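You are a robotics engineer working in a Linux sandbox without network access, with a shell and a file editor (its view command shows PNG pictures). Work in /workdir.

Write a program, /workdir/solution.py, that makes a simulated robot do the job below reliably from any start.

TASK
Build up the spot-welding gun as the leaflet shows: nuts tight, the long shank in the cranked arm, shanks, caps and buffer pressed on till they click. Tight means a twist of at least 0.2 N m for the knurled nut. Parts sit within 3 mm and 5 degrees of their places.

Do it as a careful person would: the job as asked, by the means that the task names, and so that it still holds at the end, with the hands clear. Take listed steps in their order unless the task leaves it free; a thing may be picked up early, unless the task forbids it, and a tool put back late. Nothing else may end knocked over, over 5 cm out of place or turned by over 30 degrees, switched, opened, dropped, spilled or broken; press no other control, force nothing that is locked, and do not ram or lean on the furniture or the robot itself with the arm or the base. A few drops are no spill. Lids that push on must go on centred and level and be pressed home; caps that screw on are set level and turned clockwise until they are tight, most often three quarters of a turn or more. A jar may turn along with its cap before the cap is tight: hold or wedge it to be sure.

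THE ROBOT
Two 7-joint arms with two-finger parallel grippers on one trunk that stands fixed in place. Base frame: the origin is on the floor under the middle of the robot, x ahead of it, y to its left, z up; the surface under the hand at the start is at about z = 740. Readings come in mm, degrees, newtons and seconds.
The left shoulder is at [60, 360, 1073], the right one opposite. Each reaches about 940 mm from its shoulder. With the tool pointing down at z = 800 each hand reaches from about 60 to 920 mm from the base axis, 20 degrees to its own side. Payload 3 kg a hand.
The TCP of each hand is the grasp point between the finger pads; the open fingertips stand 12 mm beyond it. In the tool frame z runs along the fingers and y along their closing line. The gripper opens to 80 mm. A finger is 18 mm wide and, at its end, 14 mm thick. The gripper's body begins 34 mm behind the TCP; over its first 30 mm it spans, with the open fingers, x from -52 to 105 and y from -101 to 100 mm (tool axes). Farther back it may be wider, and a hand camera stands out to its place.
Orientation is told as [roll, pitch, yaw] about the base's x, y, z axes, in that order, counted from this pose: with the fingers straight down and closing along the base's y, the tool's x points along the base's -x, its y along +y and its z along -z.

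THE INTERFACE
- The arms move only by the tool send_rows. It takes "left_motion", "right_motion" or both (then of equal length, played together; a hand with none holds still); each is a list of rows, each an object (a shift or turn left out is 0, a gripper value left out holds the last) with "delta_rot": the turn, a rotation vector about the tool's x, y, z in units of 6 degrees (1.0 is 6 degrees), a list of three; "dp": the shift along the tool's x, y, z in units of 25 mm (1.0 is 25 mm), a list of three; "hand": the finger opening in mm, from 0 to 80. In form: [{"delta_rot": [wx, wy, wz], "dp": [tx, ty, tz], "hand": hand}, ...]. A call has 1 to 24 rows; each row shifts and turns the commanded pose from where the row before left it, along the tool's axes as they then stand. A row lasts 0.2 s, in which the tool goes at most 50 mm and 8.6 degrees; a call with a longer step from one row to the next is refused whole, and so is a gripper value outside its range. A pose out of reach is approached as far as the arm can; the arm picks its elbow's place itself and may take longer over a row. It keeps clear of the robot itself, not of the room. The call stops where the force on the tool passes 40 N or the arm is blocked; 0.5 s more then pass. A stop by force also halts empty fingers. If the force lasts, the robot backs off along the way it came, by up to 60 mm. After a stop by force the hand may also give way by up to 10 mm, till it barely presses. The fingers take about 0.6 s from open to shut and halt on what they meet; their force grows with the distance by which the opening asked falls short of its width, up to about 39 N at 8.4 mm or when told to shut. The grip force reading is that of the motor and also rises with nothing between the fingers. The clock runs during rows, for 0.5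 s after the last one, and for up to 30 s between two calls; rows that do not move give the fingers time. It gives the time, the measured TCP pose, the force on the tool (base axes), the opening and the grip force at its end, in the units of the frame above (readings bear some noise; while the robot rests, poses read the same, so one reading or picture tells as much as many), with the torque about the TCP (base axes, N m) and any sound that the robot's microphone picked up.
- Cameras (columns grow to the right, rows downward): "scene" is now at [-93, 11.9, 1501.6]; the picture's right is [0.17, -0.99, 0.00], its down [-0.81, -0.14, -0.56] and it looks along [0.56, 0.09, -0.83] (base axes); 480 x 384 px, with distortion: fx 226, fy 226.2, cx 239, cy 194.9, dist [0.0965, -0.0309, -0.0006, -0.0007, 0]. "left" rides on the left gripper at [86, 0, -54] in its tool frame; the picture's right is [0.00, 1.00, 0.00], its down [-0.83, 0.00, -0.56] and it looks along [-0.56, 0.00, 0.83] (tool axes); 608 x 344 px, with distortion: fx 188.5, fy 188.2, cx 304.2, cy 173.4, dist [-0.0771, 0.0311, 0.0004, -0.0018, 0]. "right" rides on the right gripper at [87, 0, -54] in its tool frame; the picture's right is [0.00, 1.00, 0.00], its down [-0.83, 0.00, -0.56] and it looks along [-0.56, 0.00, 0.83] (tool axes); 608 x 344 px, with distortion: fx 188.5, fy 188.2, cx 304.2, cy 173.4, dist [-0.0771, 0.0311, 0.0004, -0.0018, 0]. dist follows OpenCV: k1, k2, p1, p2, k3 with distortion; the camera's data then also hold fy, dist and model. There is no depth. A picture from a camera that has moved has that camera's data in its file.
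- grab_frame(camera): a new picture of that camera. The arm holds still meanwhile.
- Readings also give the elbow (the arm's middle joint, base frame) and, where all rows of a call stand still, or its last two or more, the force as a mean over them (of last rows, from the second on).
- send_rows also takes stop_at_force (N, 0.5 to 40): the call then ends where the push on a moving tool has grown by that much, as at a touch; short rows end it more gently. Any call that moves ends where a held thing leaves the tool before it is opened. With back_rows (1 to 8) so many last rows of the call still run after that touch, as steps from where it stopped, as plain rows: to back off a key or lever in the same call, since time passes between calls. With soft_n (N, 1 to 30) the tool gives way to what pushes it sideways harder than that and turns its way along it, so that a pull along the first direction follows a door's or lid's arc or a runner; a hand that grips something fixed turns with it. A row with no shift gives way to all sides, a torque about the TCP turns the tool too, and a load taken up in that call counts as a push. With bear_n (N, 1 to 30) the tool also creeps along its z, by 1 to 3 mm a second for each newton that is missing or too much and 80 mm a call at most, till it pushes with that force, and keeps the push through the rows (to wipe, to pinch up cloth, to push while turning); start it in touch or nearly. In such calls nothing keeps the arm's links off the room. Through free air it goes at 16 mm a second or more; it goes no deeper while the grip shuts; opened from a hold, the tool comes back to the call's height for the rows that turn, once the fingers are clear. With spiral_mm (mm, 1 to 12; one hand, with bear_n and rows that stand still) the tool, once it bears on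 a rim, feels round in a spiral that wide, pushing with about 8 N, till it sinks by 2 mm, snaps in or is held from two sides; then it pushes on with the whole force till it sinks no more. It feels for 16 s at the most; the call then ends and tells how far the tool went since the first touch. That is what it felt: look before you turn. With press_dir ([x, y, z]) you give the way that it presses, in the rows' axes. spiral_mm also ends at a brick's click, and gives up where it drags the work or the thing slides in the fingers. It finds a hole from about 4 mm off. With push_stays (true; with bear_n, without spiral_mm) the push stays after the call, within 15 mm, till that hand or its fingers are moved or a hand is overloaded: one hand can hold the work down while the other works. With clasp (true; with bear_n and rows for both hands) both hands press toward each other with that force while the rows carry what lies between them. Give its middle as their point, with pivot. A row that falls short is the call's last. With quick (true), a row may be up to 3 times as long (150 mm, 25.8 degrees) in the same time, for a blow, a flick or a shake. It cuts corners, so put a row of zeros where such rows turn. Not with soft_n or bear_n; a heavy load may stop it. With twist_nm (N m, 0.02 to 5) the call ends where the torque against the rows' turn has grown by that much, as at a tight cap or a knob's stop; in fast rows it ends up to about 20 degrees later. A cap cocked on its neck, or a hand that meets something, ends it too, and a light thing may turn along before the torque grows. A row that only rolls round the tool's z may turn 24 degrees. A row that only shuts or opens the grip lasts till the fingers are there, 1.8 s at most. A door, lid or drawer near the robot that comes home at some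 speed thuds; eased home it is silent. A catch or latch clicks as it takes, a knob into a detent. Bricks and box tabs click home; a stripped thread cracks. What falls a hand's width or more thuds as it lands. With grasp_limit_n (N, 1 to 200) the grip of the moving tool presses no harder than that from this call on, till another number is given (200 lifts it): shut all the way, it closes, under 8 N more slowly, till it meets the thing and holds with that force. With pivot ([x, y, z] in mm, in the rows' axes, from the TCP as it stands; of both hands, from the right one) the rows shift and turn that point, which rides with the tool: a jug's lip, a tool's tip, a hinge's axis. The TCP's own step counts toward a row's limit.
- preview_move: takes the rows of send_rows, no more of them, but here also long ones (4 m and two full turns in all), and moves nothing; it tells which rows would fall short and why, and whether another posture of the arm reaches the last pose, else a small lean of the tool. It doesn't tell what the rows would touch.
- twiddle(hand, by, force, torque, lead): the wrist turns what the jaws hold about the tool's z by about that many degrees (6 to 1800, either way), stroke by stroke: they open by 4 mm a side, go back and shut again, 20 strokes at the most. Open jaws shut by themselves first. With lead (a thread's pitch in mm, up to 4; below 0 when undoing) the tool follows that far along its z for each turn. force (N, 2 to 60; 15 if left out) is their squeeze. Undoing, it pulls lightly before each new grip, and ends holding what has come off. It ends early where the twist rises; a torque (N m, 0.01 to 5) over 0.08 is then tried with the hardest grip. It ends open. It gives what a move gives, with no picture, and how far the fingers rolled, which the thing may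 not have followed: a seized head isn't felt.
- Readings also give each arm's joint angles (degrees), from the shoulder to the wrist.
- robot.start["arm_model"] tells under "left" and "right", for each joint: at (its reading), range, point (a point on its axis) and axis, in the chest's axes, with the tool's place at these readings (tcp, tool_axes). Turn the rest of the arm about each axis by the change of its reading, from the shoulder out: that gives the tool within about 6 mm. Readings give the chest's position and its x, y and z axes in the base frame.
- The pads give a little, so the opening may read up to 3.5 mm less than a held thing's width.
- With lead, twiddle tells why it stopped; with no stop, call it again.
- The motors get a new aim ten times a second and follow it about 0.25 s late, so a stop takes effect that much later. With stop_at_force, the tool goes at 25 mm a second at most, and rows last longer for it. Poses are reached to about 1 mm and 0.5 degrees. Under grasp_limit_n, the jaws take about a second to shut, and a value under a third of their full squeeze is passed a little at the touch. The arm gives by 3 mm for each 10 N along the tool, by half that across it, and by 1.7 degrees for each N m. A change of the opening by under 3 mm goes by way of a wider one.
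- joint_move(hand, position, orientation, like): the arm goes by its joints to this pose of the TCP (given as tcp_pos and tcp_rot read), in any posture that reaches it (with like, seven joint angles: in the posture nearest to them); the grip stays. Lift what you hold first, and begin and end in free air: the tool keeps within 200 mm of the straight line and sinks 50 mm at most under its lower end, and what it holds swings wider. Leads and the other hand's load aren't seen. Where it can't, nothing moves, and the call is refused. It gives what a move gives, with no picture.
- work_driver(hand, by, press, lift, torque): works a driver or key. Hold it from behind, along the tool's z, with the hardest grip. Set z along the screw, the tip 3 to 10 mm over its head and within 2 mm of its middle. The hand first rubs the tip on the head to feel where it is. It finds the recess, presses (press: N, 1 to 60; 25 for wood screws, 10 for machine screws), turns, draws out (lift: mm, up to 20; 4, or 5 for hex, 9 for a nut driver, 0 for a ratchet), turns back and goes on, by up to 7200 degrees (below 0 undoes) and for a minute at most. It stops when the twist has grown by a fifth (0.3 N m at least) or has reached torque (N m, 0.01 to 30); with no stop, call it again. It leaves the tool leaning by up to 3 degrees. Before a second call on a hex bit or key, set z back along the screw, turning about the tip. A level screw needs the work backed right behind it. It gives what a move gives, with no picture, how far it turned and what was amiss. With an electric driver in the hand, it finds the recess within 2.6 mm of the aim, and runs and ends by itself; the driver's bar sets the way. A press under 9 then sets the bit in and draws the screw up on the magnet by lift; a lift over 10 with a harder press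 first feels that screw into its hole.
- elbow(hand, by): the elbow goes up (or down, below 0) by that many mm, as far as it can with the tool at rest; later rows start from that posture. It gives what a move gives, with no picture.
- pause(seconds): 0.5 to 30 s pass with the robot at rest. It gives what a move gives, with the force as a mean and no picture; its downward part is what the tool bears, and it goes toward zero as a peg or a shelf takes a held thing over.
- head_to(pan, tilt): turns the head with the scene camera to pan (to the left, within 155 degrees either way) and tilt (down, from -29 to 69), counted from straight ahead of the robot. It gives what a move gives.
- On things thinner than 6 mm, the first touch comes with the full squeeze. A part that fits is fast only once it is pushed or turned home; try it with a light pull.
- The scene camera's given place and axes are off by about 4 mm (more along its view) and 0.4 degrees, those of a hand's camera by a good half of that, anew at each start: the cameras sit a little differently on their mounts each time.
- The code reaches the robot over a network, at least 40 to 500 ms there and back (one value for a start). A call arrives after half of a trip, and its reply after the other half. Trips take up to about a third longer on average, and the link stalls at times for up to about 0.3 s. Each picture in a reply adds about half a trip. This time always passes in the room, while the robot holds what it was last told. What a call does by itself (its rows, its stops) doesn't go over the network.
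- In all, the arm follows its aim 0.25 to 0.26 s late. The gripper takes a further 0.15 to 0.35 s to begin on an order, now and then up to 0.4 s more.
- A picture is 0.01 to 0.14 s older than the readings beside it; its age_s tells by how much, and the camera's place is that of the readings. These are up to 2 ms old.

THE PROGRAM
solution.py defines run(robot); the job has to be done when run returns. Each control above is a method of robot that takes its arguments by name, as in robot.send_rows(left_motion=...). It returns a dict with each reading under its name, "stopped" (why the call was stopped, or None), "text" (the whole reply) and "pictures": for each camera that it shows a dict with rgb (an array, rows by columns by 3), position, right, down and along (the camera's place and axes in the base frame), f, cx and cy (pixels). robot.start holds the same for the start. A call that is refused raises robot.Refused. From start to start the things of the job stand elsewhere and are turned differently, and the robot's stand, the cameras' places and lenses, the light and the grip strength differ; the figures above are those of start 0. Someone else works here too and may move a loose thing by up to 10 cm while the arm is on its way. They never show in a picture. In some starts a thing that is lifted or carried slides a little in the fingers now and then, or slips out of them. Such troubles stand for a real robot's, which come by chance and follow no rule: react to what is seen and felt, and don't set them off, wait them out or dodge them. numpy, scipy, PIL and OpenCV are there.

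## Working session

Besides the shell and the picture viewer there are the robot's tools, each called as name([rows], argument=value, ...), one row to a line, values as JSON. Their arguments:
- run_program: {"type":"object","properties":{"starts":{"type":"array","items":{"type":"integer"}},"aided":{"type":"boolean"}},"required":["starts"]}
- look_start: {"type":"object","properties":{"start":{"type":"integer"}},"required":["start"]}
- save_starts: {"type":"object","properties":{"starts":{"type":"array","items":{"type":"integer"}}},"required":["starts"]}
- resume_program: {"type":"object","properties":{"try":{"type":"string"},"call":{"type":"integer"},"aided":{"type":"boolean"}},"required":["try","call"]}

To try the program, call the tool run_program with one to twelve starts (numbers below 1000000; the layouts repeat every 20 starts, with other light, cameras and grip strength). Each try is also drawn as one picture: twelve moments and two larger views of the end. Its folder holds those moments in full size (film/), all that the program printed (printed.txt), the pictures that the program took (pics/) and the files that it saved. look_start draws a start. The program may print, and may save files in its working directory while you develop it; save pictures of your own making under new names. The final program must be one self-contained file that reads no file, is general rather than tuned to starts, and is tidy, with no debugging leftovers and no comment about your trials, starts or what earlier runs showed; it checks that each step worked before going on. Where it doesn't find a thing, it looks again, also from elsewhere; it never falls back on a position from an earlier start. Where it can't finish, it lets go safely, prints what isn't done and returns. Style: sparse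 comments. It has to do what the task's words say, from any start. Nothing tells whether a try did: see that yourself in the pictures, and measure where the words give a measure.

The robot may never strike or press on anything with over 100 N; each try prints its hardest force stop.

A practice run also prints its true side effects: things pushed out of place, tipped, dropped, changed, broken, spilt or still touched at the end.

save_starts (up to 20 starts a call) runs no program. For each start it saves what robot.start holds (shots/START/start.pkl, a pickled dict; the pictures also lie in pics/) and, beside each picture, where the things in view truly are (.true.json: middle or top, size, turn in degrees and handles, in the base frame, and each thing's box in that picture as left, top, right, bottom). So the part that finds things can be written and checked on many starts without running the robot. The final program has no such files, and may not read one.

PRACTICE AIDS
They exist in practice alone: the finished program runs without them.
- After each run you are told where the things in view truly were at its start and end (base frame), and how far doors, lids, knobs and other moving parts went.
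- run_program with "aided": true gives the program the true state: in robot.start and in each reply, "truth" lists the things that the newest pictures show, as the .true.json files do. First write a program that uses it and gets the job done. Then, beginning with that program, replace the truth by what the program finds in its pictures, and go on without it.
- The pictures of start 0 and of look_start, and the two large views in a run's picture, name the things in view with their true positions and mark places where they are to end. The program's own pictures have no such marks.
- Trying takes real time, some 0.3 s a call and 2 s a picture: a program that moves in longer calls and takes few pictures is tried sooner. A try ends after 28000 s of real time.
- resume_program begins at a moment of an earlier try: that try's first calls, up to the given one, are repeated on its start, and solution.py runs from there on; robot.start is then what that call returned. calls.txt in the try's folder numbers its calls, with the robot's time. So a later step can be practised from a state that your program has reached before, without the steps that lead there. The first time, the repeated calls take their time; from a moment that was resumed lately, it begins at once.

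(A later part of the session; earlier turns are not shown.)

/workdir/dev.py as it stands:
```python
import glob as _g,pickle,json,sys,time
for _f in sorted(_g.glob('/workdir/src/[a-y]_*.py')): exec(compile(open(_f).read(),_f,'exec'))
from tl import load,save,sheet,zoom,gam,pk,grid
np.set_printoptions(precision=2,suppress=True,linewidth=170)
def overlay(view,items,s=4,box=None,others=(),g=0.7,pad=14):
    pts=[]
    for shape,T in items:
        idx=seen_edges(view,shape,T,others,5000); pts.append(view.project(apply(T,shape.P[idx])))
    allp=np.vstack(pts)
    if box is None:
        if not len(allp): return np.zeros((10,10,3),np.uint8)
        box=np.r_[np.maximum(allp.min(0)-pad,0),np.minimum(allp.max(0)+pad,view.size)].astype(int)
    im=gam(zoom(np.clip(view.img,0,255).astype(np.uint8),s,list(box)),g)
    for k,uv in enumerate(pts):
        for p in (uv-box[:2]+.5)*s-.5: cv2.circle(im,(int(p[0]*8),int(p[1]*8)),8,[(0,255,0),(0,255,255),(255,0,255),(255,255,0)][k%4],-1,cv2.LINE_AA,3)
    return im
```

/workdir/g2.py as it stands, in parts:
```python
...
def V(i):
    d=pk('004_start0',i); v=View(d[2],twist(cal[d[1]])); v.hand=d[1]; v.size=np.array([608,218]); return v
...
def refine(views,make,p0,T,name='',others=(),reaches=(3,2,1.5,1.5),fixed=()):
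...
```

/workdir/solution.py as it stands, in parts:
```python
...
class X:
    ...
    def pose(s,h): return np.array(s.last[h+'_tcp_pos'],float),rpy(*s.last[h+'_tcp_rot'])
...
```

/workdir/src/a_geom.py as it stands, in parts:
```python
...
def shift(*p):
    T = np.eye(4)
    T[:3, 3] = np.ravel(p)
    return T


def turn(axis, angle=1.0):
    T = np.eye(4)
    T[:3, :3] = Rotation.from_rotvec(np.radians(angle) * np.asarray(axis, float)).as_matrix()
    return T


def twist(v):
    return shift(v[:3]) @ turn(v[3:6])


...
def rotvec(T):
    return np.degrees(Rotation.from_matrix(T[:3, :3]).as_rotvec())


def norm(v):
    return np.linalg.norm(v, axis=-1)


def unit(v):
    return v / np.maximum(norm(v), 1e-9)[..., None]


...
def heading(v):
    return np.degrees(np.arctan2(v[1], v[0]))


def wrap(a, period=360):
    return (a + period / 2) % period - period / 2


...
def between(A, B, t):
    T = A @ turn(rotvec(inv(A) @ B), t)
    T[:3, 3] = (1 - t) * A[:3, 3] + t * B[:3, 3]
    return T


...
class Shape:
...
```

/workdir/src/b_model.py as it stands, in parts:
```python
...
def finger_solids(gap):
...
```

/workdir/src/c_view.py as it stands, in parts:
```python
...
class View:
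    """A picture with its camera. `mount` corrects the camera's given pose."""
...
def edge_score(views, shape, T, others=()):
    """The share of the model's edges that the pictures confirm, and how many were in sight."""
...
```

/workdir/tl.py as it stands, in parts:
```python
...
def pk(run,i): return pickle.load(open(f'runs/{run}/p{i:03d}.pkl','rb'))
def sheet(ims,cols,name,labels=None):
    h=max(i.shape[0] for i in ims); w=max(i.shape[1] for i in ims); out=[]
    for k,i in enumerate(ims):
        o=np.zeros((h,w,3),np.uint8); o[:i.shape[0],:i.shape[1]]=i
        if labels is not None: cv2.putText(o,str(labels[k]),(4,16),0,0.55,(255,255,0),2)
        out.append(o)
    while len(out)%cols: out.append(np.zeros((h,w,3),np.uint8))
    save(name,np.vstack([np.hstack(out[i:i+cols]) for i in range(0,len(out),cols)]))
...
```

```bash
cd /workdir
cat > src/d_arm.py <<'E'


# ---------------------------------------------------------------- the arms

DOWN = turn(Y, 180)
CAMERA = np.array([86.0, 0, -54])


def tool_pose(position, yaw=0, pitch=0):
    return shift(position) @ turn(Z, yaw) @ turn(Y, pitch) @ DOWN


def hand_shape(gap, cache={}):
    gap = round(gap)
    if gap not in cache:
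        cache[gap] = Shape(finger_solids(gap) + HAND_BODY)
    return cache[gap]


class Arm:
    def __init__(self, robot, name):
        self.robot, self.name = robot, name
        self.side = 1 if name == 'left' else -1
        self.shoulder = np.array(robot.start['chest position']) + (60, 360 * self.side, 0)
        self.mount = np.eye(4)
        self.offsets = []
        self.note(robot.start)
        self.aim = self.pose

    def note(self, reply):
        self.reply = reply
        self.pose = shift(reply[self.name + '_tcp_pos'])
        self.pose[:3, :3] = Rotation.from_euler('xyz', reply[self.name + '_tcp_rot'], degrees=True).as_matrix() @ DOWN[:3, :3]
        self.gap = reply[self.name + '_finger_gap']
        self.force = np.array(reply[self.name + '_force'])
        self.joints = np.array(reply[self.name + '_joint angles'])
        return reply

    def call(self, control, **arguments):
        self.note(getattr(self.robot, control)(hand=self.name, **arguments))
        self.aim = self.pose
        return self.reply

    def posture(self, T):
        """With the elbow up: the wrist's distance from the shoulder, the arm's heading and the hand's roll."""
        axis = T[:3, 2]
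        flange = T[:3, 3] - 207 * axis - self.shoulder
        forearm = unit(flange * (1, 1, 0))
        for _ in range(3):
            back = unit(forearm @ axis * axis - forearm)
            wrist = flange + 88 * back
            d = np.clip(norm(wrist), 70, 719)
            dip = np.arccos((d * d + 392.8 ** 2 - 326.6 ** 2) / (2 * d * 392.8)) + np.radians(12.1)
            dip -= np.arcsin(wrist[2] / norm(wrist))
            forearm = np.cos(dip) * unit(wrist * (1, 1, 0)) - np.sin(dip) * Z
        roll = np.degrees(np.arctan2(np.cross(T[:3, 0], back) @ axis, T[:3, 0] @ back))
        return norm(wrist), heading(wrist), wrap(roll + 45 * self.side) - 45 * self.side

    def strain(self, T):
        """0 for an easy pose, up to 1 at the limits of the arm; above 1 it is out of reach."""
        distance, _, roll = self.posture(T)
        return max(0, (distance - 620) / 82, (300 - distance) / 65, (abs(roll + 45 * self.side) - 110) / 38)

    def send(self, path, gap=None, **options):
        """Plays one row for each tool pose of the path."""
        for i in range(0, len(path), 24):
            rows = []
            for T in path[i:i + 24]:
                step = inv(self.aim) @ T
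                rows.append({'dp': (step[:3, 3] / 25).tolist(), 'delta_rot': (rotvec(step) / 6).tolist()})
                if gap is not None:
                    rows[-1]['hand'] = float(np.clip(gap, 0, 80))
                self.aim = T
            self.note(self.robot.send_rows(**{self.name + '_motion': rows}, **options))
            if self.reply['stopped'] or 'bear_n' in options or 'soft_n' in options:
                self.aim = self.pose
            if self.reply['stopped']:
                return False
        return True

    def line(self, goal, step=30, gap=None, **options):
        change = inv(self.aim) @ goal
        n = int(max(norm(change[:3, 3]) / step, norm(rotvec(change)) / 7)) + 1
        return self.send([between(self.aim, goal, (i + 1) / n) for i in range(n)], gap, **options)

    def settle(self, goal, within=0.4, tries=6):
        """Steps on until the readings, not only the command, are at the goal across the tool."""
        for _ in range(tries):
            error = goal[:3, 3] - self.pose[:3, 3]
            if norm(error * (1, 1, 0.4)) < within:
                break
            self.line(shift(0.8 * error) @ self.aim)

    def grip(self, gap, **options):
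        self.send([self.aim] * 2, gap, **options)

    def look(self):
        view = View(self.robot.grab_frame(camera=self.name)['pictures'][self.name], self.mount)
        self.offsets.append(inv(view.given) @ self.pose)
        # The camera's place is steadier than the tool's reading, so the tool's pose is taken from it.
        offset = shift(np.median([T[:3, 3] for T in self.offsets], 0))
        offset[:3, :3] = Rotation.from_matrix([T[:3, :3] for T in self.offsets]).mean().as_matrix()
        view.tool = view.given @ offset
        view.masks = [(hand_shape(self.gap + 1), view.tool)]
        view.arm = self
        return view
E
cat > xh.py <<'E'

import pickle
np.set_printoptions(precision=2,suppress=True,linewidth=170)
class Spy:
    def __init__(s,r): s.r=r; s.start=r.start; s.Refused=r.Refused; s.n=0; s.loud=False
    def __getattr__(s,name):
        def f(**k):
            o=getattr(s.r,name)(**k); s.n+=1
            if name!='grab_frame':
                h=k.get('hand') or ('left' if 'left_motion' in k else 'right')
                extra={a:b for a,b in o.items() if not a.startswith(('left','right','chest','head','text','pictures','clock')) and b}
                if s.loud or extra: print(f"  [{s.n}] {name} {({a:b for a,b in k.items() if 'motion' not in a and a!='hand'})} t{o['clock']} {o[h+'_tcp_pos']} r{o[h+'_tcp_rot']} F{o[h+'_force']} M{o[h+'_moment']} gap {o[h+'_finger_gap']} gf {o[h+'_gripper_force']} {extra or ''}")
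            return o
        return f
CAL={'left':[1.02,-0.1,-2.04,-0.17,0.09,0.13],'right':[2.21,4.08,-4.75,-0.06,-0.02,0.04]}
OFF={'left':(85.26,-0.25,-54.87),'right':(87.02,0.23,-54.46)}
G0=shift(495.9,89.2,740)@turn(Z,-89.95)
at=lambda x,y,z,a=0:shift(x,y,z)@turn(Z,a)
def setup(robot):
    r=Spy(robot); L,R=Arm(r,'left'),Arm(r,'right')
    for a in (L,R):
        a.mount=twist(CAL[a.name]); T=shift(OFF[a.name]); T[:3,:3]=np.array([[0,1,0],[-.8274,0,-.5616],[-.5616,0,.8274]]).T
        a.offsets=[inv(T)]*8
    return r,L,R
NP=[0]
def keep(view,tag,items):
    NP[0]+=1; d=dict(view.__dict__); d.pop('arm'); d.pop('masks'); d['img']=d['img'].astype(np.float16)
    pickle.dump((tag,d,view.arm.gap,items),open(f'p{NP[0]:03d}.pkl','wb'))
def up(a,z=880): T=a.aim.copy(); T[2,3]=z; a.line(T)
def over(a,T,z=880,gap=None):
    if a.aim[2,3]<z-1: up(a,z)
    U=T.copy(); U[2,3]=z; a.line(U,40,gap=gap); a.line(T)
def pick(a,name,P,g,width,open_=None):
    sh=SHAPES[name]; over(a,shift(0,0,45)@P@g,gap=open_ or width+14)
    v=a.look(); P=fit([v],sh,P,(3,3,0,0,0,3*(sh.radius>30))); keep(v,'hover',[(name,P)]); print(name,'seen',P[:3,3],heading(P[:3,0]),edge_score([v],sh,P))
    a.line(shift(0,0,8)@P@g); a.settle(shift(0,0,8)@P@g,0.8); a.line(shift(0,0,-8)@a.aim,stop_at_force=6); a.grip(0)
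    v=a.look(); P=fit([v],sh,P,(2,2,0,0,0,2*(sh.radius>30))); keep(v,'grasp',[(name,P)]); H=inv(v.tool)@P
    print(' grasped',P[:3,3],edge_score([v],sh,P),'gap',a.gap,'off',(H@g)[:3,3],rotvec(H@g))
    return H
def bring(a,name,H,Q,lift,z=880):
    sh=SHAPES[name]; over(a,shift(0,0,lift+8)@Q@inv(H),z)
    v=a.look(); Gs=fit([v],GUN,G0,(1,1,0,0,0,0),(2,1.5,1.5),[(sh,v.tool@H)])
    rnd=sh.radius<30
    P=fit([v],sh,v.tool@H,(1,1,0,0,0,0 if rnd else 1),(2,1.5,1.5)); P6=fit([v],sh,v.tool@H,(1,1,1,2,2,0 if rnd else 1),(2,1.5,1.5)); keep(v,'carry',[(name,P)])
    print(' carried: gun off',(Gs[:3,3]-G0[:3,3]),'part moved',(P-v.tool@H)[:3,3],'6dof',(P6-v.tool@H)[:3,3],rotvec(P6@inv(v.tool@H)),edge_score([v],sh,P))
    H=inv(v.tool)@P; goal=shift(Gs[:3,3]-G0[:3,3])@Q@inv(H)
    a.line(shift(0,0,lift+2)@goal); a.settle(shift(0,0,lift+2)@goal); print(' settled',a.pose[:3,3]-goal[:3,3]); return goal
def gr(x,y,z,yaw=0,pitch=0): return tool_pose((x,y,z),yaw,pitch)
E
cat > x4.py <<'E'
def run(robot):
    r,L,R=setup(robot); r.loud=True
    L.line(tool_pose((380,480,1000)))
    a=R
    g=gr(-55,0,14,180)
    g=gr(-55,0,14,180)
    H=pick(a,'straight arm',at(265.7,141.2,740,-82.7),g,16)
    goal=bring(a,'straight arm',H,G0@shift(-6,-100,34),46)
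    a.line(shift(0,0,-2)@a.aim@shift(0,0,48),2,stop_at_force=5); print('depth',a.pose[:3,3]-goal[:3,3])
    v=a.look(); keep(v,'in',[('straight arm',G0@shift(-6,-100,34))])
    a.grip(30); up(a); a.line(tool_pose((400,-250,950),45))
    a=L
    H=pick(a,'clamp plate',at(351.5,301.2,740,-91.7),gr(0,0,14,0),24)
    goal=bring(a,'clamp plate',H,G0@shift(-6,-100,54),26)
    a.line(shift(0,0,-30)@a.aim,2,stop_at_force=5); print('depth',a.pose[:3,3]-goal[:3,3])
    v=a.look(); keep(v,'in',[('clamp plate',G0@shift(-6,-100,54))])
    a.grip(40); up(a)
    H=pick(a,'nut',at(331,11.5,740,0),gr(0,0,16,-20),26)
    goal=bring(a,'nut',H,G0@shift(-6,-100,64),16)
    a.line(shift(0,0,-20)@a.aim,1.5,stop_at_force=4); print('depth',a.pose[:3,3]-goal[:3,3])
    v=a.look(); keep(v,'in',[('nut',a.pose@H)])
    for i in range(3):
        o=a.call('twiddle',by=1080,force=15,torque=0.3,lead=1.25); print(o['text'][:400]); print('depth',a.pose[:3,3]-goal[:3,3])
        v=a.look(); keep(v,'tw',[('nut',G0@shift(-6,-100,64))])
        if o['stopped']: break
    up(a); v=a.look(); keep(v,'end',[('nut',G0@shift(-6,-100,64))])
E
cat >> dev.py <<'E'
def lastrun(): return sorted(_g.glob('/workdir/runs/*'))[-1].split('/')[-1]
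def kept(run,i):
    tag,d,gap,items=pk(run,i); v=View.__new__(View); v.__dict__.update(d); v.img=v.img.astype(np.float32)
    v.masks=[(hand_shape(gap+1),v.tool)]; return tag,v,items
def show(run,ids=None,cols=4,s=3,box=(224,130,384,290),name='v/a.png'):
    ids=ids or range(1,1+len(_g.glob(f'/workdir/runs/{run}/p[0-9]*.pkl'))); ims=[];lab=[]
    for i in ids:
        tag,v,items=kept(run,i); ims.append(overlay(v,[(SHAPES[n],T) for n,T in items],s,np.array(box))); lab.append(f'{i} {tag}')
    sheet(ims,cols,name,lab)
E
cat src/[a-d]_*.py xh.py x4.py > solution.py
```

```text
(no output)
```

run_program(starts=[0])

```text
start 0: the program ran to its end; ended at 102 s after 68 calls; force stops 1, the hardest at 40 N; side effects: none; picture: runs/006_start0/film.png
truly, at the start (base frame, mm): straight copper arm middle [257.0, 215.0, 750.0], turned -83.0 degrees; black clamp plate middle [352.0, 302.0, 745.0], turned -92.0 degrees; thrust washer middle [599.0, -163.0, 757.0], turned -87.0 degrees; cranked moving arm middle [482.0, 562.0, 760.0], turned -139.0 degrees; large pivot bush middle [502.0, -93.0, 752.0], turned -97.0 degrees; spacer sleeve middle [337.0, -248.0, 755.0], turned -38.0 degrees; green side plate middle [331.0, 111.0, 745.0], turned -83.0 degrees; small link bush middle [601.0, -211.0, 755.0], turned 175.0 degrees; link pin middle [274.0, -68.0, 759.0], turned 153.0 degrees; braided copper shunt middle [485.0, 353.0, 747.0], turned 166.0 degrees; knurled nut middle [248.0, 62.0, 747.0], turned 168.0 degrees; knurled nut middle [275.0, -273.0, 747.0], turned 76.0 degrees; knurled nut middle [268.0, -182.0, 747.0], turned 166.0 degrees; knurled nut middle [373.0, -184.0, 747.0], turned 78.0 degrees; knurled nut middle [331.0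, 12.0, 747.0], turned 138.0 degrees; rubber buffer middle [395.0, -393.0, 749.0], turned 71.0 degrees
truly, at the end (base frame, mm): straight copper arm middle [397.0, 170.0, 785.0], turned -90.0 degrees; black clamp plate middle [292.0, 260.0, 745.0], turned -99.0 degrees; thrust washer middle [599.0, -163.0, 757.0], turned -87.0 degrees; cranked moving arm middle [482.0, 562.0, 760.0], turned -139.0 degrees; large pivot bush middle [502.0, -93.0, 752.0], turned -97.0 degrees; spacer sleeve middle [337.0, -248.0, 755.0], turned -38.0 degrees; green side plate middle [331.0, 111.0, 745.0], turned -83.0 degrees; small link bush middle [601.0, -211.0, 755.0], turned 175.0 degrees; link pin middle [274.0, -68.0, 759.0], turned 153.0 degrees; braided copper shunt middle [485.0, 353.0, 747.0], turned 166.0 degrees; knurled nut middle [248.0, 62.0, 747.0], turned 168.0 degrees; knurled nut middle [275.0, -273.0, 747.0], turned 76.0 degrees; knurled nut middle [268.0, -182.0, 747.0], turned 166.0 degrees; knurled nut middle [373.0, -184.0, 747.0], turned 78.0 degrees; knurled nut middle [396.0, 96.0, 820.0], turned -64.0 degrees; rubber buffer middle [395.0, -393.0, 749.0], turned 71.0 degrees
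40 N'}
 grasped [331.   11.5 740. ] (0.0, 0) gap 23.9 off [ 1.37 -0.25  9.62] [-0.    1.69  0.24]
  [57] send_rows {} t70.6 [332.8, 12.2, 880.6] r[0.0, -1.6, -19.8] F[-1.3, -0.6, -0.4] M[0.03, -0.01, -0.02] gap 23.9 gf 39.6 {'stops so far': '1, the hardest at 40 N'}
  [58] send_rows {} t73.8 [396.9, 93.0, 879.9] r[-0.3, -1.8, -109.2] F[0.2, -1.0, 0.8] M[0.0, -0.01, -0.01] gap 23.9 gf 39.6 {'stops so far': '1, the hardest at 40 N'}
  [59] send_rows {} t74.6 [396.6, 92.5, 852.2] r[-0.4, -1.8, -109.9] F[0.8, -0.4, -0.1] M[-0.03, -0.03, -0.01] gap 23.9 gf 39.4 {'stops so far': '1, the hardest at 40 N'}
 carried: gun off [0. 0. 0.] part moved [0. 0. 0.] 6dof [0. 0. 0.] [0. 0. 0.] (0.0, 0)
  [61] send_rows {} t75.8 [396.1, 93.5, 846.6] r[-0.4, -1.8, -109.9] F[-0.1, -0.4, 0.0] M[-0.03, -0.02, 0.05] gap 23.9 gf 39.2 {'stops so far': '1, the hardest at 40 N'}
  [62] send_rows {} t76.6 [395.7, 94.2, 847.3] r[-0.4, -1.8, -109.9] F[0.0, -0.1, -0.5] M[0.0, 0.04, 0.0] gap 23.9 gf 38.8 {'stops so far': '1, the hardest at 40 N'}
 settled [-0.07  0.19 17.64]
  [63] send_rows {'stop_at_force': 4} t78.3 [396.4, 94.3, 844.2] r[-0.4, -1.8, -109.9] F[-1.2, 0.0, -0.4] M[-0.01, -0.01, 0.0] gap 23.9 gf 38.8 {'stopped': "stopped in row 6 (left hand): the force on the tool changed by as much as was asked; the commanded pose now lies on the row's line, as far along as the tool got", 'stops so far': '1, the hardest at 40 N', 'stopped in row 6 (left hand)': "the force on the tool changed by as much as was asked; the commanded pose now lies on the row's line, as far along as the tool got"}
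depth [ 0.63  0.29 14.54]
  [65] twiddle {'by': 1080, 'force': 15, 'torque': 0.3, 'lead': 1.25} t100.3 [396.0, 94.1, 841.4] r[-1.8, 0.0, -29.9] F[0.3, 0.0, -0.4] M[-0.02, -0.02, 0.02] gap 0.1 gf 22.8 {'stopped': 'the grip shut on nothing', 'stops so far': '1, the hardest at 40 N', 'fingers rolled': 100.0, 'strokes': 2}
clock: 100.3
left_tcp_pos: [396.0, 94.1, 841.4]
left_tcp_rot: [-1.8, 0.0, -29.9]
left_force: [0.3, 0.0, -0.4]
left_mean force: [-0.07, -0.02, -0.18]
left_moment: [-0.02, -0.02, 0.02]
left_finger_gap: 0.1
left_gripper_force: 22.8
left_joint angles: [123.5, 46.5, -77.8, 144.9, 71.0, 50.6, -39.7]
left_elbow: [-8.0, 115.0, 1280.4]
right_tcp_pos: [403.7, -250.1, 948.7]
right_tcp_rot: [0.0, -0.1, 45.4]

depth [ 0.23  0.09 11.74]
  [67] send_rows {} t101.6 [395.5, 93.4, 879.6] r[-1.8, 0.0, -29.9] F[0.0, 0.0, -0.8] M[0.04, -0.01, 0.02] gap 0.1 gf 22.6 {'stops so far': '1, the hardest at 40 N'}
```

```bash
cd /workdir; python3 -c "
from dev import *
r=lastrun(); print(r); show(r)"; cut -c1-330 runs/006_start0/printed.txt | head -70
```

```text
006_start0
  [1] send_rows {} t3.6 [377.6, 480.5, 998.0] r[-0.1, -0.1, 0.0] F[0.2, 0.4, -0.4] M[0.01, 0.01, -0.06] gap 80.0 gf 0.1 
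  [2] send_rows {} t7.2 [259.2, 196.3, 880.4] r[0.2, 0.0, 97.3] F[-0.6, 0.5, 0.9] M[0.01, -0.01, -0.01] gap 30.0 gf 0.1 
  [3] send_rows {} t8.5 [259.3, 196.2, 797.4] r[0.2, -0.1, 97.2] F[-0.4, 0.9, 0.4] M[0.04, -0.02, 0.03] gap 30.0 gf 0.1 
straight arm seen [265.7 141.2 740. ] -82.7 (0.0, 0)
  [5] send_rows {} t9.7 [259.0, 195.7, 760.8] r[0.2, -0.1, 97.1] F[-0.1, 0.0, -0.2] M[0.01, 0.01, -0.01] gap 30.0 gf 0.0 
  [6] send_rows {'stop_at_force': 6} t10.7 [259.2, 195.3, 754.0] r[0.2, -0.1, 97.1] F[0.2, -0.7, 0.8] M[-0.01, -0.03, -0.02] gap 30.0 gf 0.1 
  [7] send_rows {} t12.1 [259.2, 195.4, 754.2] r[0.2, -0.1, 97.1] F[-0.9, -0.3, 0.6] M[-0.09, 0.01, -0.02] gap 15.5 gf 39.1 
 grasped [265.7 141.2 740. ] (0.0, 0) gap 15.5 off [0.42 0.01 0.51] [ 0.21  0.22 -0.15]
  [9] send_rows {} t14.0 [257.4, 194.7, 880.5] r[0.3, 0.0, 97.1] F[0.2, 0.5, -5.5] M[-0.07, 0.0, 0.0] gap 15.5 gf 39.4 
  [10] send_rows {} t15.5 [393.9, 151.4, 880.3] r[0.0, -0.2, 89.8] F[0.1, -0.1, -5.3] M[-0.04, -0.05, -0.01] gap 15.5 gf 38.6 
  [11] send_rows {} t16.6 [393.6, 150.8, 843.4] r[-0.1, -0.2, 89.8] F[0.1, 0.3, -5.5] M[-0.02, 0.02, 0.01] gap 15.5 gf 38.5 
 carried: gun off [0. 0. 0.] part moved [0. 0. 0.] 6dof [0. 0. 0.] [0. 0. 0.] (0.0, 0)
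  [13] send_rows {} t17.6 [394.0, 150.9, 836.3] r[0.0, -0.2, 89.8] F[-0.5, 0.3, -5.0] M[-0.05, -0.03, 0.02] gap 15.5 gf 38.5 
  [14] send_rows {} t18.5 [395.9, 150.8, 837.0] r[0.0, -0.1, 89.8] F[0.6, -0.2, -5.9] M[0.0, -0.03, -0.03] gap 15.5 gf 38.9 
 settled [ 0.04  0.27 48.49]
  [15] send_rows {'stop_at_force': 5} t22.2 [396.3, 150.3, 810.4] r[0.0, -0.2, 89.7] F[0.3, -0.3, -4.4] M[-0.05, -0.06, -0.02] gap 15.5 gf 39.1 {'stopped': "stopped in row 16 (right hand): the force on the tool changed by as much as was asked; the commanded pose now lies on the row's line, as far along as the tool got", 'stopped
depth [ 0.44 -0.23 21.89]
  [17] send_rows {} t23.9 [397.1, 150.7, 809.9] r[0.2, -0.2, 90.0] F[0.0, -0.3, -0.2] M[0.0, 0.03, 0.02] gap 30.3 gf 0.0 
  [18] send_rows {} t25.1 [397.7, 151.0, 880.0] r[0.2, -0.2, 90.0] F[0.3, -0.4, -0.5] M[-0.03, 0.02, 0.03] gap 30.3 gf 0.1 
  [19] send_rows {} t28.5 [403.6, -250.4, 948.8] r[0.2, -0.2, 45.3] F[-0.1, -0.3, 0.0] M[-0.01, -0.03, 0.0] gap 30.3 gf 0.0 
  [20] send_rows {} t31.9 [349.4, 300.8, 878.1] r[-0.1, 0.2, -91.7] F[0.6, 0.6, -0.9] M[0.0, 0.01, 0.03] gap 38.1 gf 0.0 
  [21] send_rows {} t33.7 [349.5, 300.6, 797.3] r[0.1, 0.1, -91.5] F[-0.3, -0.1, 0.5] M[0.03, -0.01, -0.01] gap 38.1 gf 0.0 
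clamp plate seen [351.5 301.2 740. ] -91.7 (0.0, 0)
  [23] send_rows {} t35.0 [349.0, 300.1, 760.2] r[0.2, 0.1, -91.6] F[0.5, -0.2, 0.4] M[0.03, -0.02, -0.01] gap 38.1 gf 0.1 
  [24] send_rows {} t35.8 [351.3, 302.0, 760.7] r[0.0, 0.2, -91.6] F[0.1, 0.7, 0.3] M[0.01, 0.0, -0.01] gap 38.1 gf 0.0 
  [25] send_rows {} t36.7 [351.7, 301.0, 760.9] r[0.1, 0.2, -91.5] F[-0.4, -0.9, -0.6] M[-0.03, 0.0, 0.0] gap 38.1 gf 0.2 
  [26] send_rows {'stop_at_force': 6} t37.7 [352.5, 301.2, 754.5] r[0.1, 0.1, -91.6] F[0.0, 0.3, 0.0] M[0.0, -0.01, -0.01] gap 38.1 gf 0.1 
  [27] send_rows {} t39.1 [352.4, 301.1, 754.5] r[0.1, 0.1, -91.6] F[0.0, 0.2, 0.4] M[0.0, -0.05, 0.02] gap 0.0 gf 30.2 
 grasped [351.5 301.2 740. ] (0.0, 0) gap 0.0 off [ 0.47 -1.07  0.12] [ 0.04 -0.13  0.14]
  [29] send_rows {} t43.1 [352.2, 301.9, 878.4] r[0.1, 0.1, -91.5] F[0.1, -0.1, -0.7] M[-0.04, 0.01, 0.01] gap 0.0 gf 30.2 
  [30] send_rows {} t44.9 [395.5, 93.5, 877.4] r[-0.1, 0.4, -89.6] F[0.3, 1.1, 0.3] M[0.0, 0.0, -0.01] gap 0.0 gf 30.1 
  [31] send_rows {} t45.9 [395.3, 94.3, 840.3] r[-0.1, 0.1, -89.7] F[-0.3, 0.0, 0.0] M[-0.01, 0.0, 0.02] gap 0.0 gf 30.6 
 carried: gun off [0. 0. 0.] part moved [0. 0. 0.] 6dof [0. 0. 0.] [0. 0. 0.] (0.0, 0)
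  [33] send_rows {} t47.0 [395.0, 94.3, 833.9] r[0.0, 0.2, -89.7] F[0.3, -0.5, 0.3] M[0.0, 0.0, -0.01] gap 0.0 gf 30.2 
  [34] send_rows {} t47.8 [396.6, 94.3, 835.3] r[0.0, 0.2, -89.7] F[-0.1, 0.6, -0.3] M[0.01, 0.02, 0.02] gap 0.0 gf 30.1 
  [35] send_rows {} t48.6 [396.6, 94.3, 836.2] r[0.0, 0.1, -89.7] F[-0.5, 0.0, -0.3] M[0.02, 0.02, 0.01] gap 0.0 gf 30.4 
  [36] send_rows {} t49.5 [397.3, 95.5, 836.2] r[0.0, 0.2, -89.7] F[0.6, -0.4, 0.3] M[0.02, -0.02, -0.02] gap 0.0 gf 30.1 
  [37] send_rows {} t50.3 [396.6, 94.2, 836.3] r[0.0, 0.2, -89.7] F[0.3, 0.1, 0.7] M[-0.01, 0.03, -0.02] gap 0.0 gf 30.8 
  [38] send_rows {} t51.2 [397.6, 95.2, 835.4] r[0.0, 0.2, -89.7] F[0.6, 0.0, 0.0] M[0.01, 0.02, 0.0] gap 0.0 gf 30.7 
  [39] send_rows {} t52.0 [396.7, 94.7, 836.7] r[0.0, 0.1, -89.7] F[-0.2, 0.1, 0.5] M[-0.01, 0.04, 0.03] gap 0.0 gf 30.2 
 settled [-0.26  0.05 28.58]
  [40] send_rows {'stop_at_force': 5} t53.6 [396.7, 94.2, 832.2] r[0.0, 0.2, -89.7] F[-0.3, 0.0, 0.5] M[0.01, 0.01, 0.04] gap 0.0 gf 29.8 {'stopped': "stopped in row 5 (left hand): the force on the tool changed by as much as was asked; the commanded pose now lies on the row's line, as far along as the tool got", 'stopped in row 
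depth [-0.26 -0.45 24.08]
  [42] send_rows {} t55.2 [396.7, 94.2, 832.2] r[0.0, 0.2, -89.7] F[-0.5, 0.6, -0.2] M[0.01, -0.01, -0.01] gap 40.0 gf 0.1 
  [43] send_rows {} t56.3 [397.8, 95.8, 880.5] r[0.0, 0.1, -89.7] F[-0.5, 0.4, -0.1] M[-0.01, 0.02, -0.01] gap 40.0 gf 0.0 
  [44] send_rows {} t58.9 [331.8, 12.3, 879.2] r[0.2, -0.2, -20.1] F[0.0, -1.1, -0.4] M[0.02, 0.0, -0.04] gap 40.0 gf 0.1 
  [45] send_rows {} t60.1 [331.9, 12.7, 801.9] r[0.1, -0.2, -20.3] F[0.5, -0.1, 0.0] M[0.02, 0.02, -0.02] gap 40.0 gf 0.1 
nut seen [331.   11.5 740. ] 0.0 (0.0, 0)
  [47] send_rows {} t61.7 [331.6, 13.6, 766.7] r[0.1, -0.3, -20.3] F[-0.9, -0.2, 1.4] M[0.02, -0.09, -0.02] gap 40.0 gf 0.1 {'stopped': 'stopped in row 2 (left hand): the force on the tool passed its limit at 40 N (the readings are from after the stop); the commanded pose is now the measured one', 'stops so far': '1, the hardest
  [48] send_rows {} t62.5 [331.8, 12.0, 766.4] r[0.0, -0.6, -20.0] F[0.3, 2.4, 5.3] M[-0.12, -0.21, 0.12] gap 40.0 gf 0.0 {'stops so far': '1, the hardest at 40 N'}
  [49] send_rows {} t63.4 [332.0, 11.9, 766.2] r[0.1, -0.9, -20.0] F[1.3, 1.1, 6.9] M[-0.13, -0.27, 0.07] gap 40.0 gf 0.0 {'stops so far': '1, the hardest at 40 N'}
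  [50] send_rows {} t64.2 [332.2, 11.7, 765.8] r[0.0, -1.3, -19.8] F[1.6, 4.5, 10.8] M[-0.24, -0.46, 0.2] gap 40.0 gf 0.0 {'stops so far': '1, the hardest at 40 N'}
  [51] send_rows {} t65.0 [332.3, 11.7, 765.8] r[0.1, -1.4, -19.8] F[6.1, 2.7, 13.1] M[-0.22, -0.42, 0.12] gap 40.0 gf 0.0 {'stops so far': '1, the hardest at 40 N'}
  [52] send_rows {} t65.8 [332.5, 11.6, 765.6] r[0.1, -1.6, -19.8] F[8.7, 2.8, 18.4] M[-0.22, -0.45, 0.14] gap 40.0 gf 0.0 {'stops so far': '1, the hardest at 40 N'}
  [53] send_rows {} t66.7 [332.2, 11.7, 765.5] r[0.1, -1.7, -19.9] F[10.1, 1.0, 19.9] M[-0.13, -0.44, 0.09] gap 40.0 gf 0.0 {'stops so far': '1, the hardest at 40 N'}
  [54] send_rows {'stop_at_force': 6} t67.7 [331.9, 11.6, 765.3] r[0.2, -2.1, -19.8] F[-1.3, 0.3, 1.0] M[-0.03, -0.15, -0.03] gap 40.0 gf 0.1 {'stopped': "stopped in row 1 (left hand): the force on the tool changed by as much as was asked; the commanded pose now lies on the row's line, as far along as the tool got", 'stops so fa
  [55] send_rows {} t68.9 [332.4, 11.6, 765.7] r[0.0, -1.7, -19.8] F[0.5, -0.1, 0.9] M[-0.04, -0.08, 0.02] gap 23.9 gf 38.6 {'stops so far': '1, the hardest at 40 N'}
 grasped [331.   11.5 740. ] (0.0, 0) gap 23.9 off [ 1.37 -0.25  9.62] [-0.    1.69  0.24]
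  [57] send_rows {} t70.6 [332.8, 12.2, 880.6] r[0.0, -1.6, -19.8] F[-1.3, -0.6, -0.4] M[0.03, -0.01, -0.02] gap 23.9 gf 39.6 {'stops so far': '1, the hardest at 40 N'}
  [58] send_rows {} t73.8 [396.9, 93.0, 879.9] r[-0.3, -1.8, -109.2] F[0.2, -1.0, 0.8] M[0.0, -0.01, -0.01] gap 23.9 gf 39.6 {'stops so far': '1, the hardest at 40 N'}
  [59] send_rows {} t74.6 [396.6, 92.5, 852.2] r[-0.4, -1.8, -109.9] F[0.8, -0.4, -0.1] M[-0.03, -0.03, -0.01] gap 23.9 gf 39.4 {'stops so far': '1, the hardest at 40 N'}
 carried: gun off [0. 0. 0.] part moved [0. 0. 0.] 6dof [0. 0. 0.] [0. 0. 0.] (0.0, 0)
  [61] send_rows {} t75.8 [396.1, 93.5, 846.6] r[-0.4, -1.8, -109.9] F[-0.1, -0.4, 0.0] M[-0.03, -0.02, 0.05] gap 23.9 gf 39.2 {'stops so far': '1, the hardest at 40 N'}
  [62] send_rows {} t76.6 [395.7, 94.2, 847.3] r[-0.4, -1.8, -109.9] F[0.0, -0.1, -0.5] M[0.0, 0.04, 0.0] gap 23.9 gf 38.8 {'stops so far': '1, the hardest at 40 N'}
 settled [-0.07  0.19 17.64]
  [63] send_rows {'stop_at_force': 4} t78.3 [396.4, 94.3, 844.2] r[-0.4, -1.8, -109.9] F[-1.2, 0.0, -0.4] M[-0.01, -0.01, 0.0] gap 23.9 gf 38.8 {'stopped': "stopped in row 6 (left hand): the force on the tool changed by as much as was asked; the commanded pose now lies on the row's line, as far along as the tool got", 'stops so 
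depth [ 0.63  0.29 14.54]
  [65] twiddle {'by': 1080, 'force': 15, 'torque': 0.3, 'lead': 1.25} t100.3 [396.0, 94.1, 841.4] r[-1.8, 0.0, -29.9] F[0.3, 0.0, -0.4] M[-0.02, -0.02, 0.02] gap 0.1 gf 22.8 {'stopped': 'the grip shut on nothing', 'stops so far': '1, the hardest at 40 N', 'fingers rolled': 100.0, 'strokes': 2}
clock: 100.3
left_tcp_pos: [396.0, 94.1, 841.4]
```

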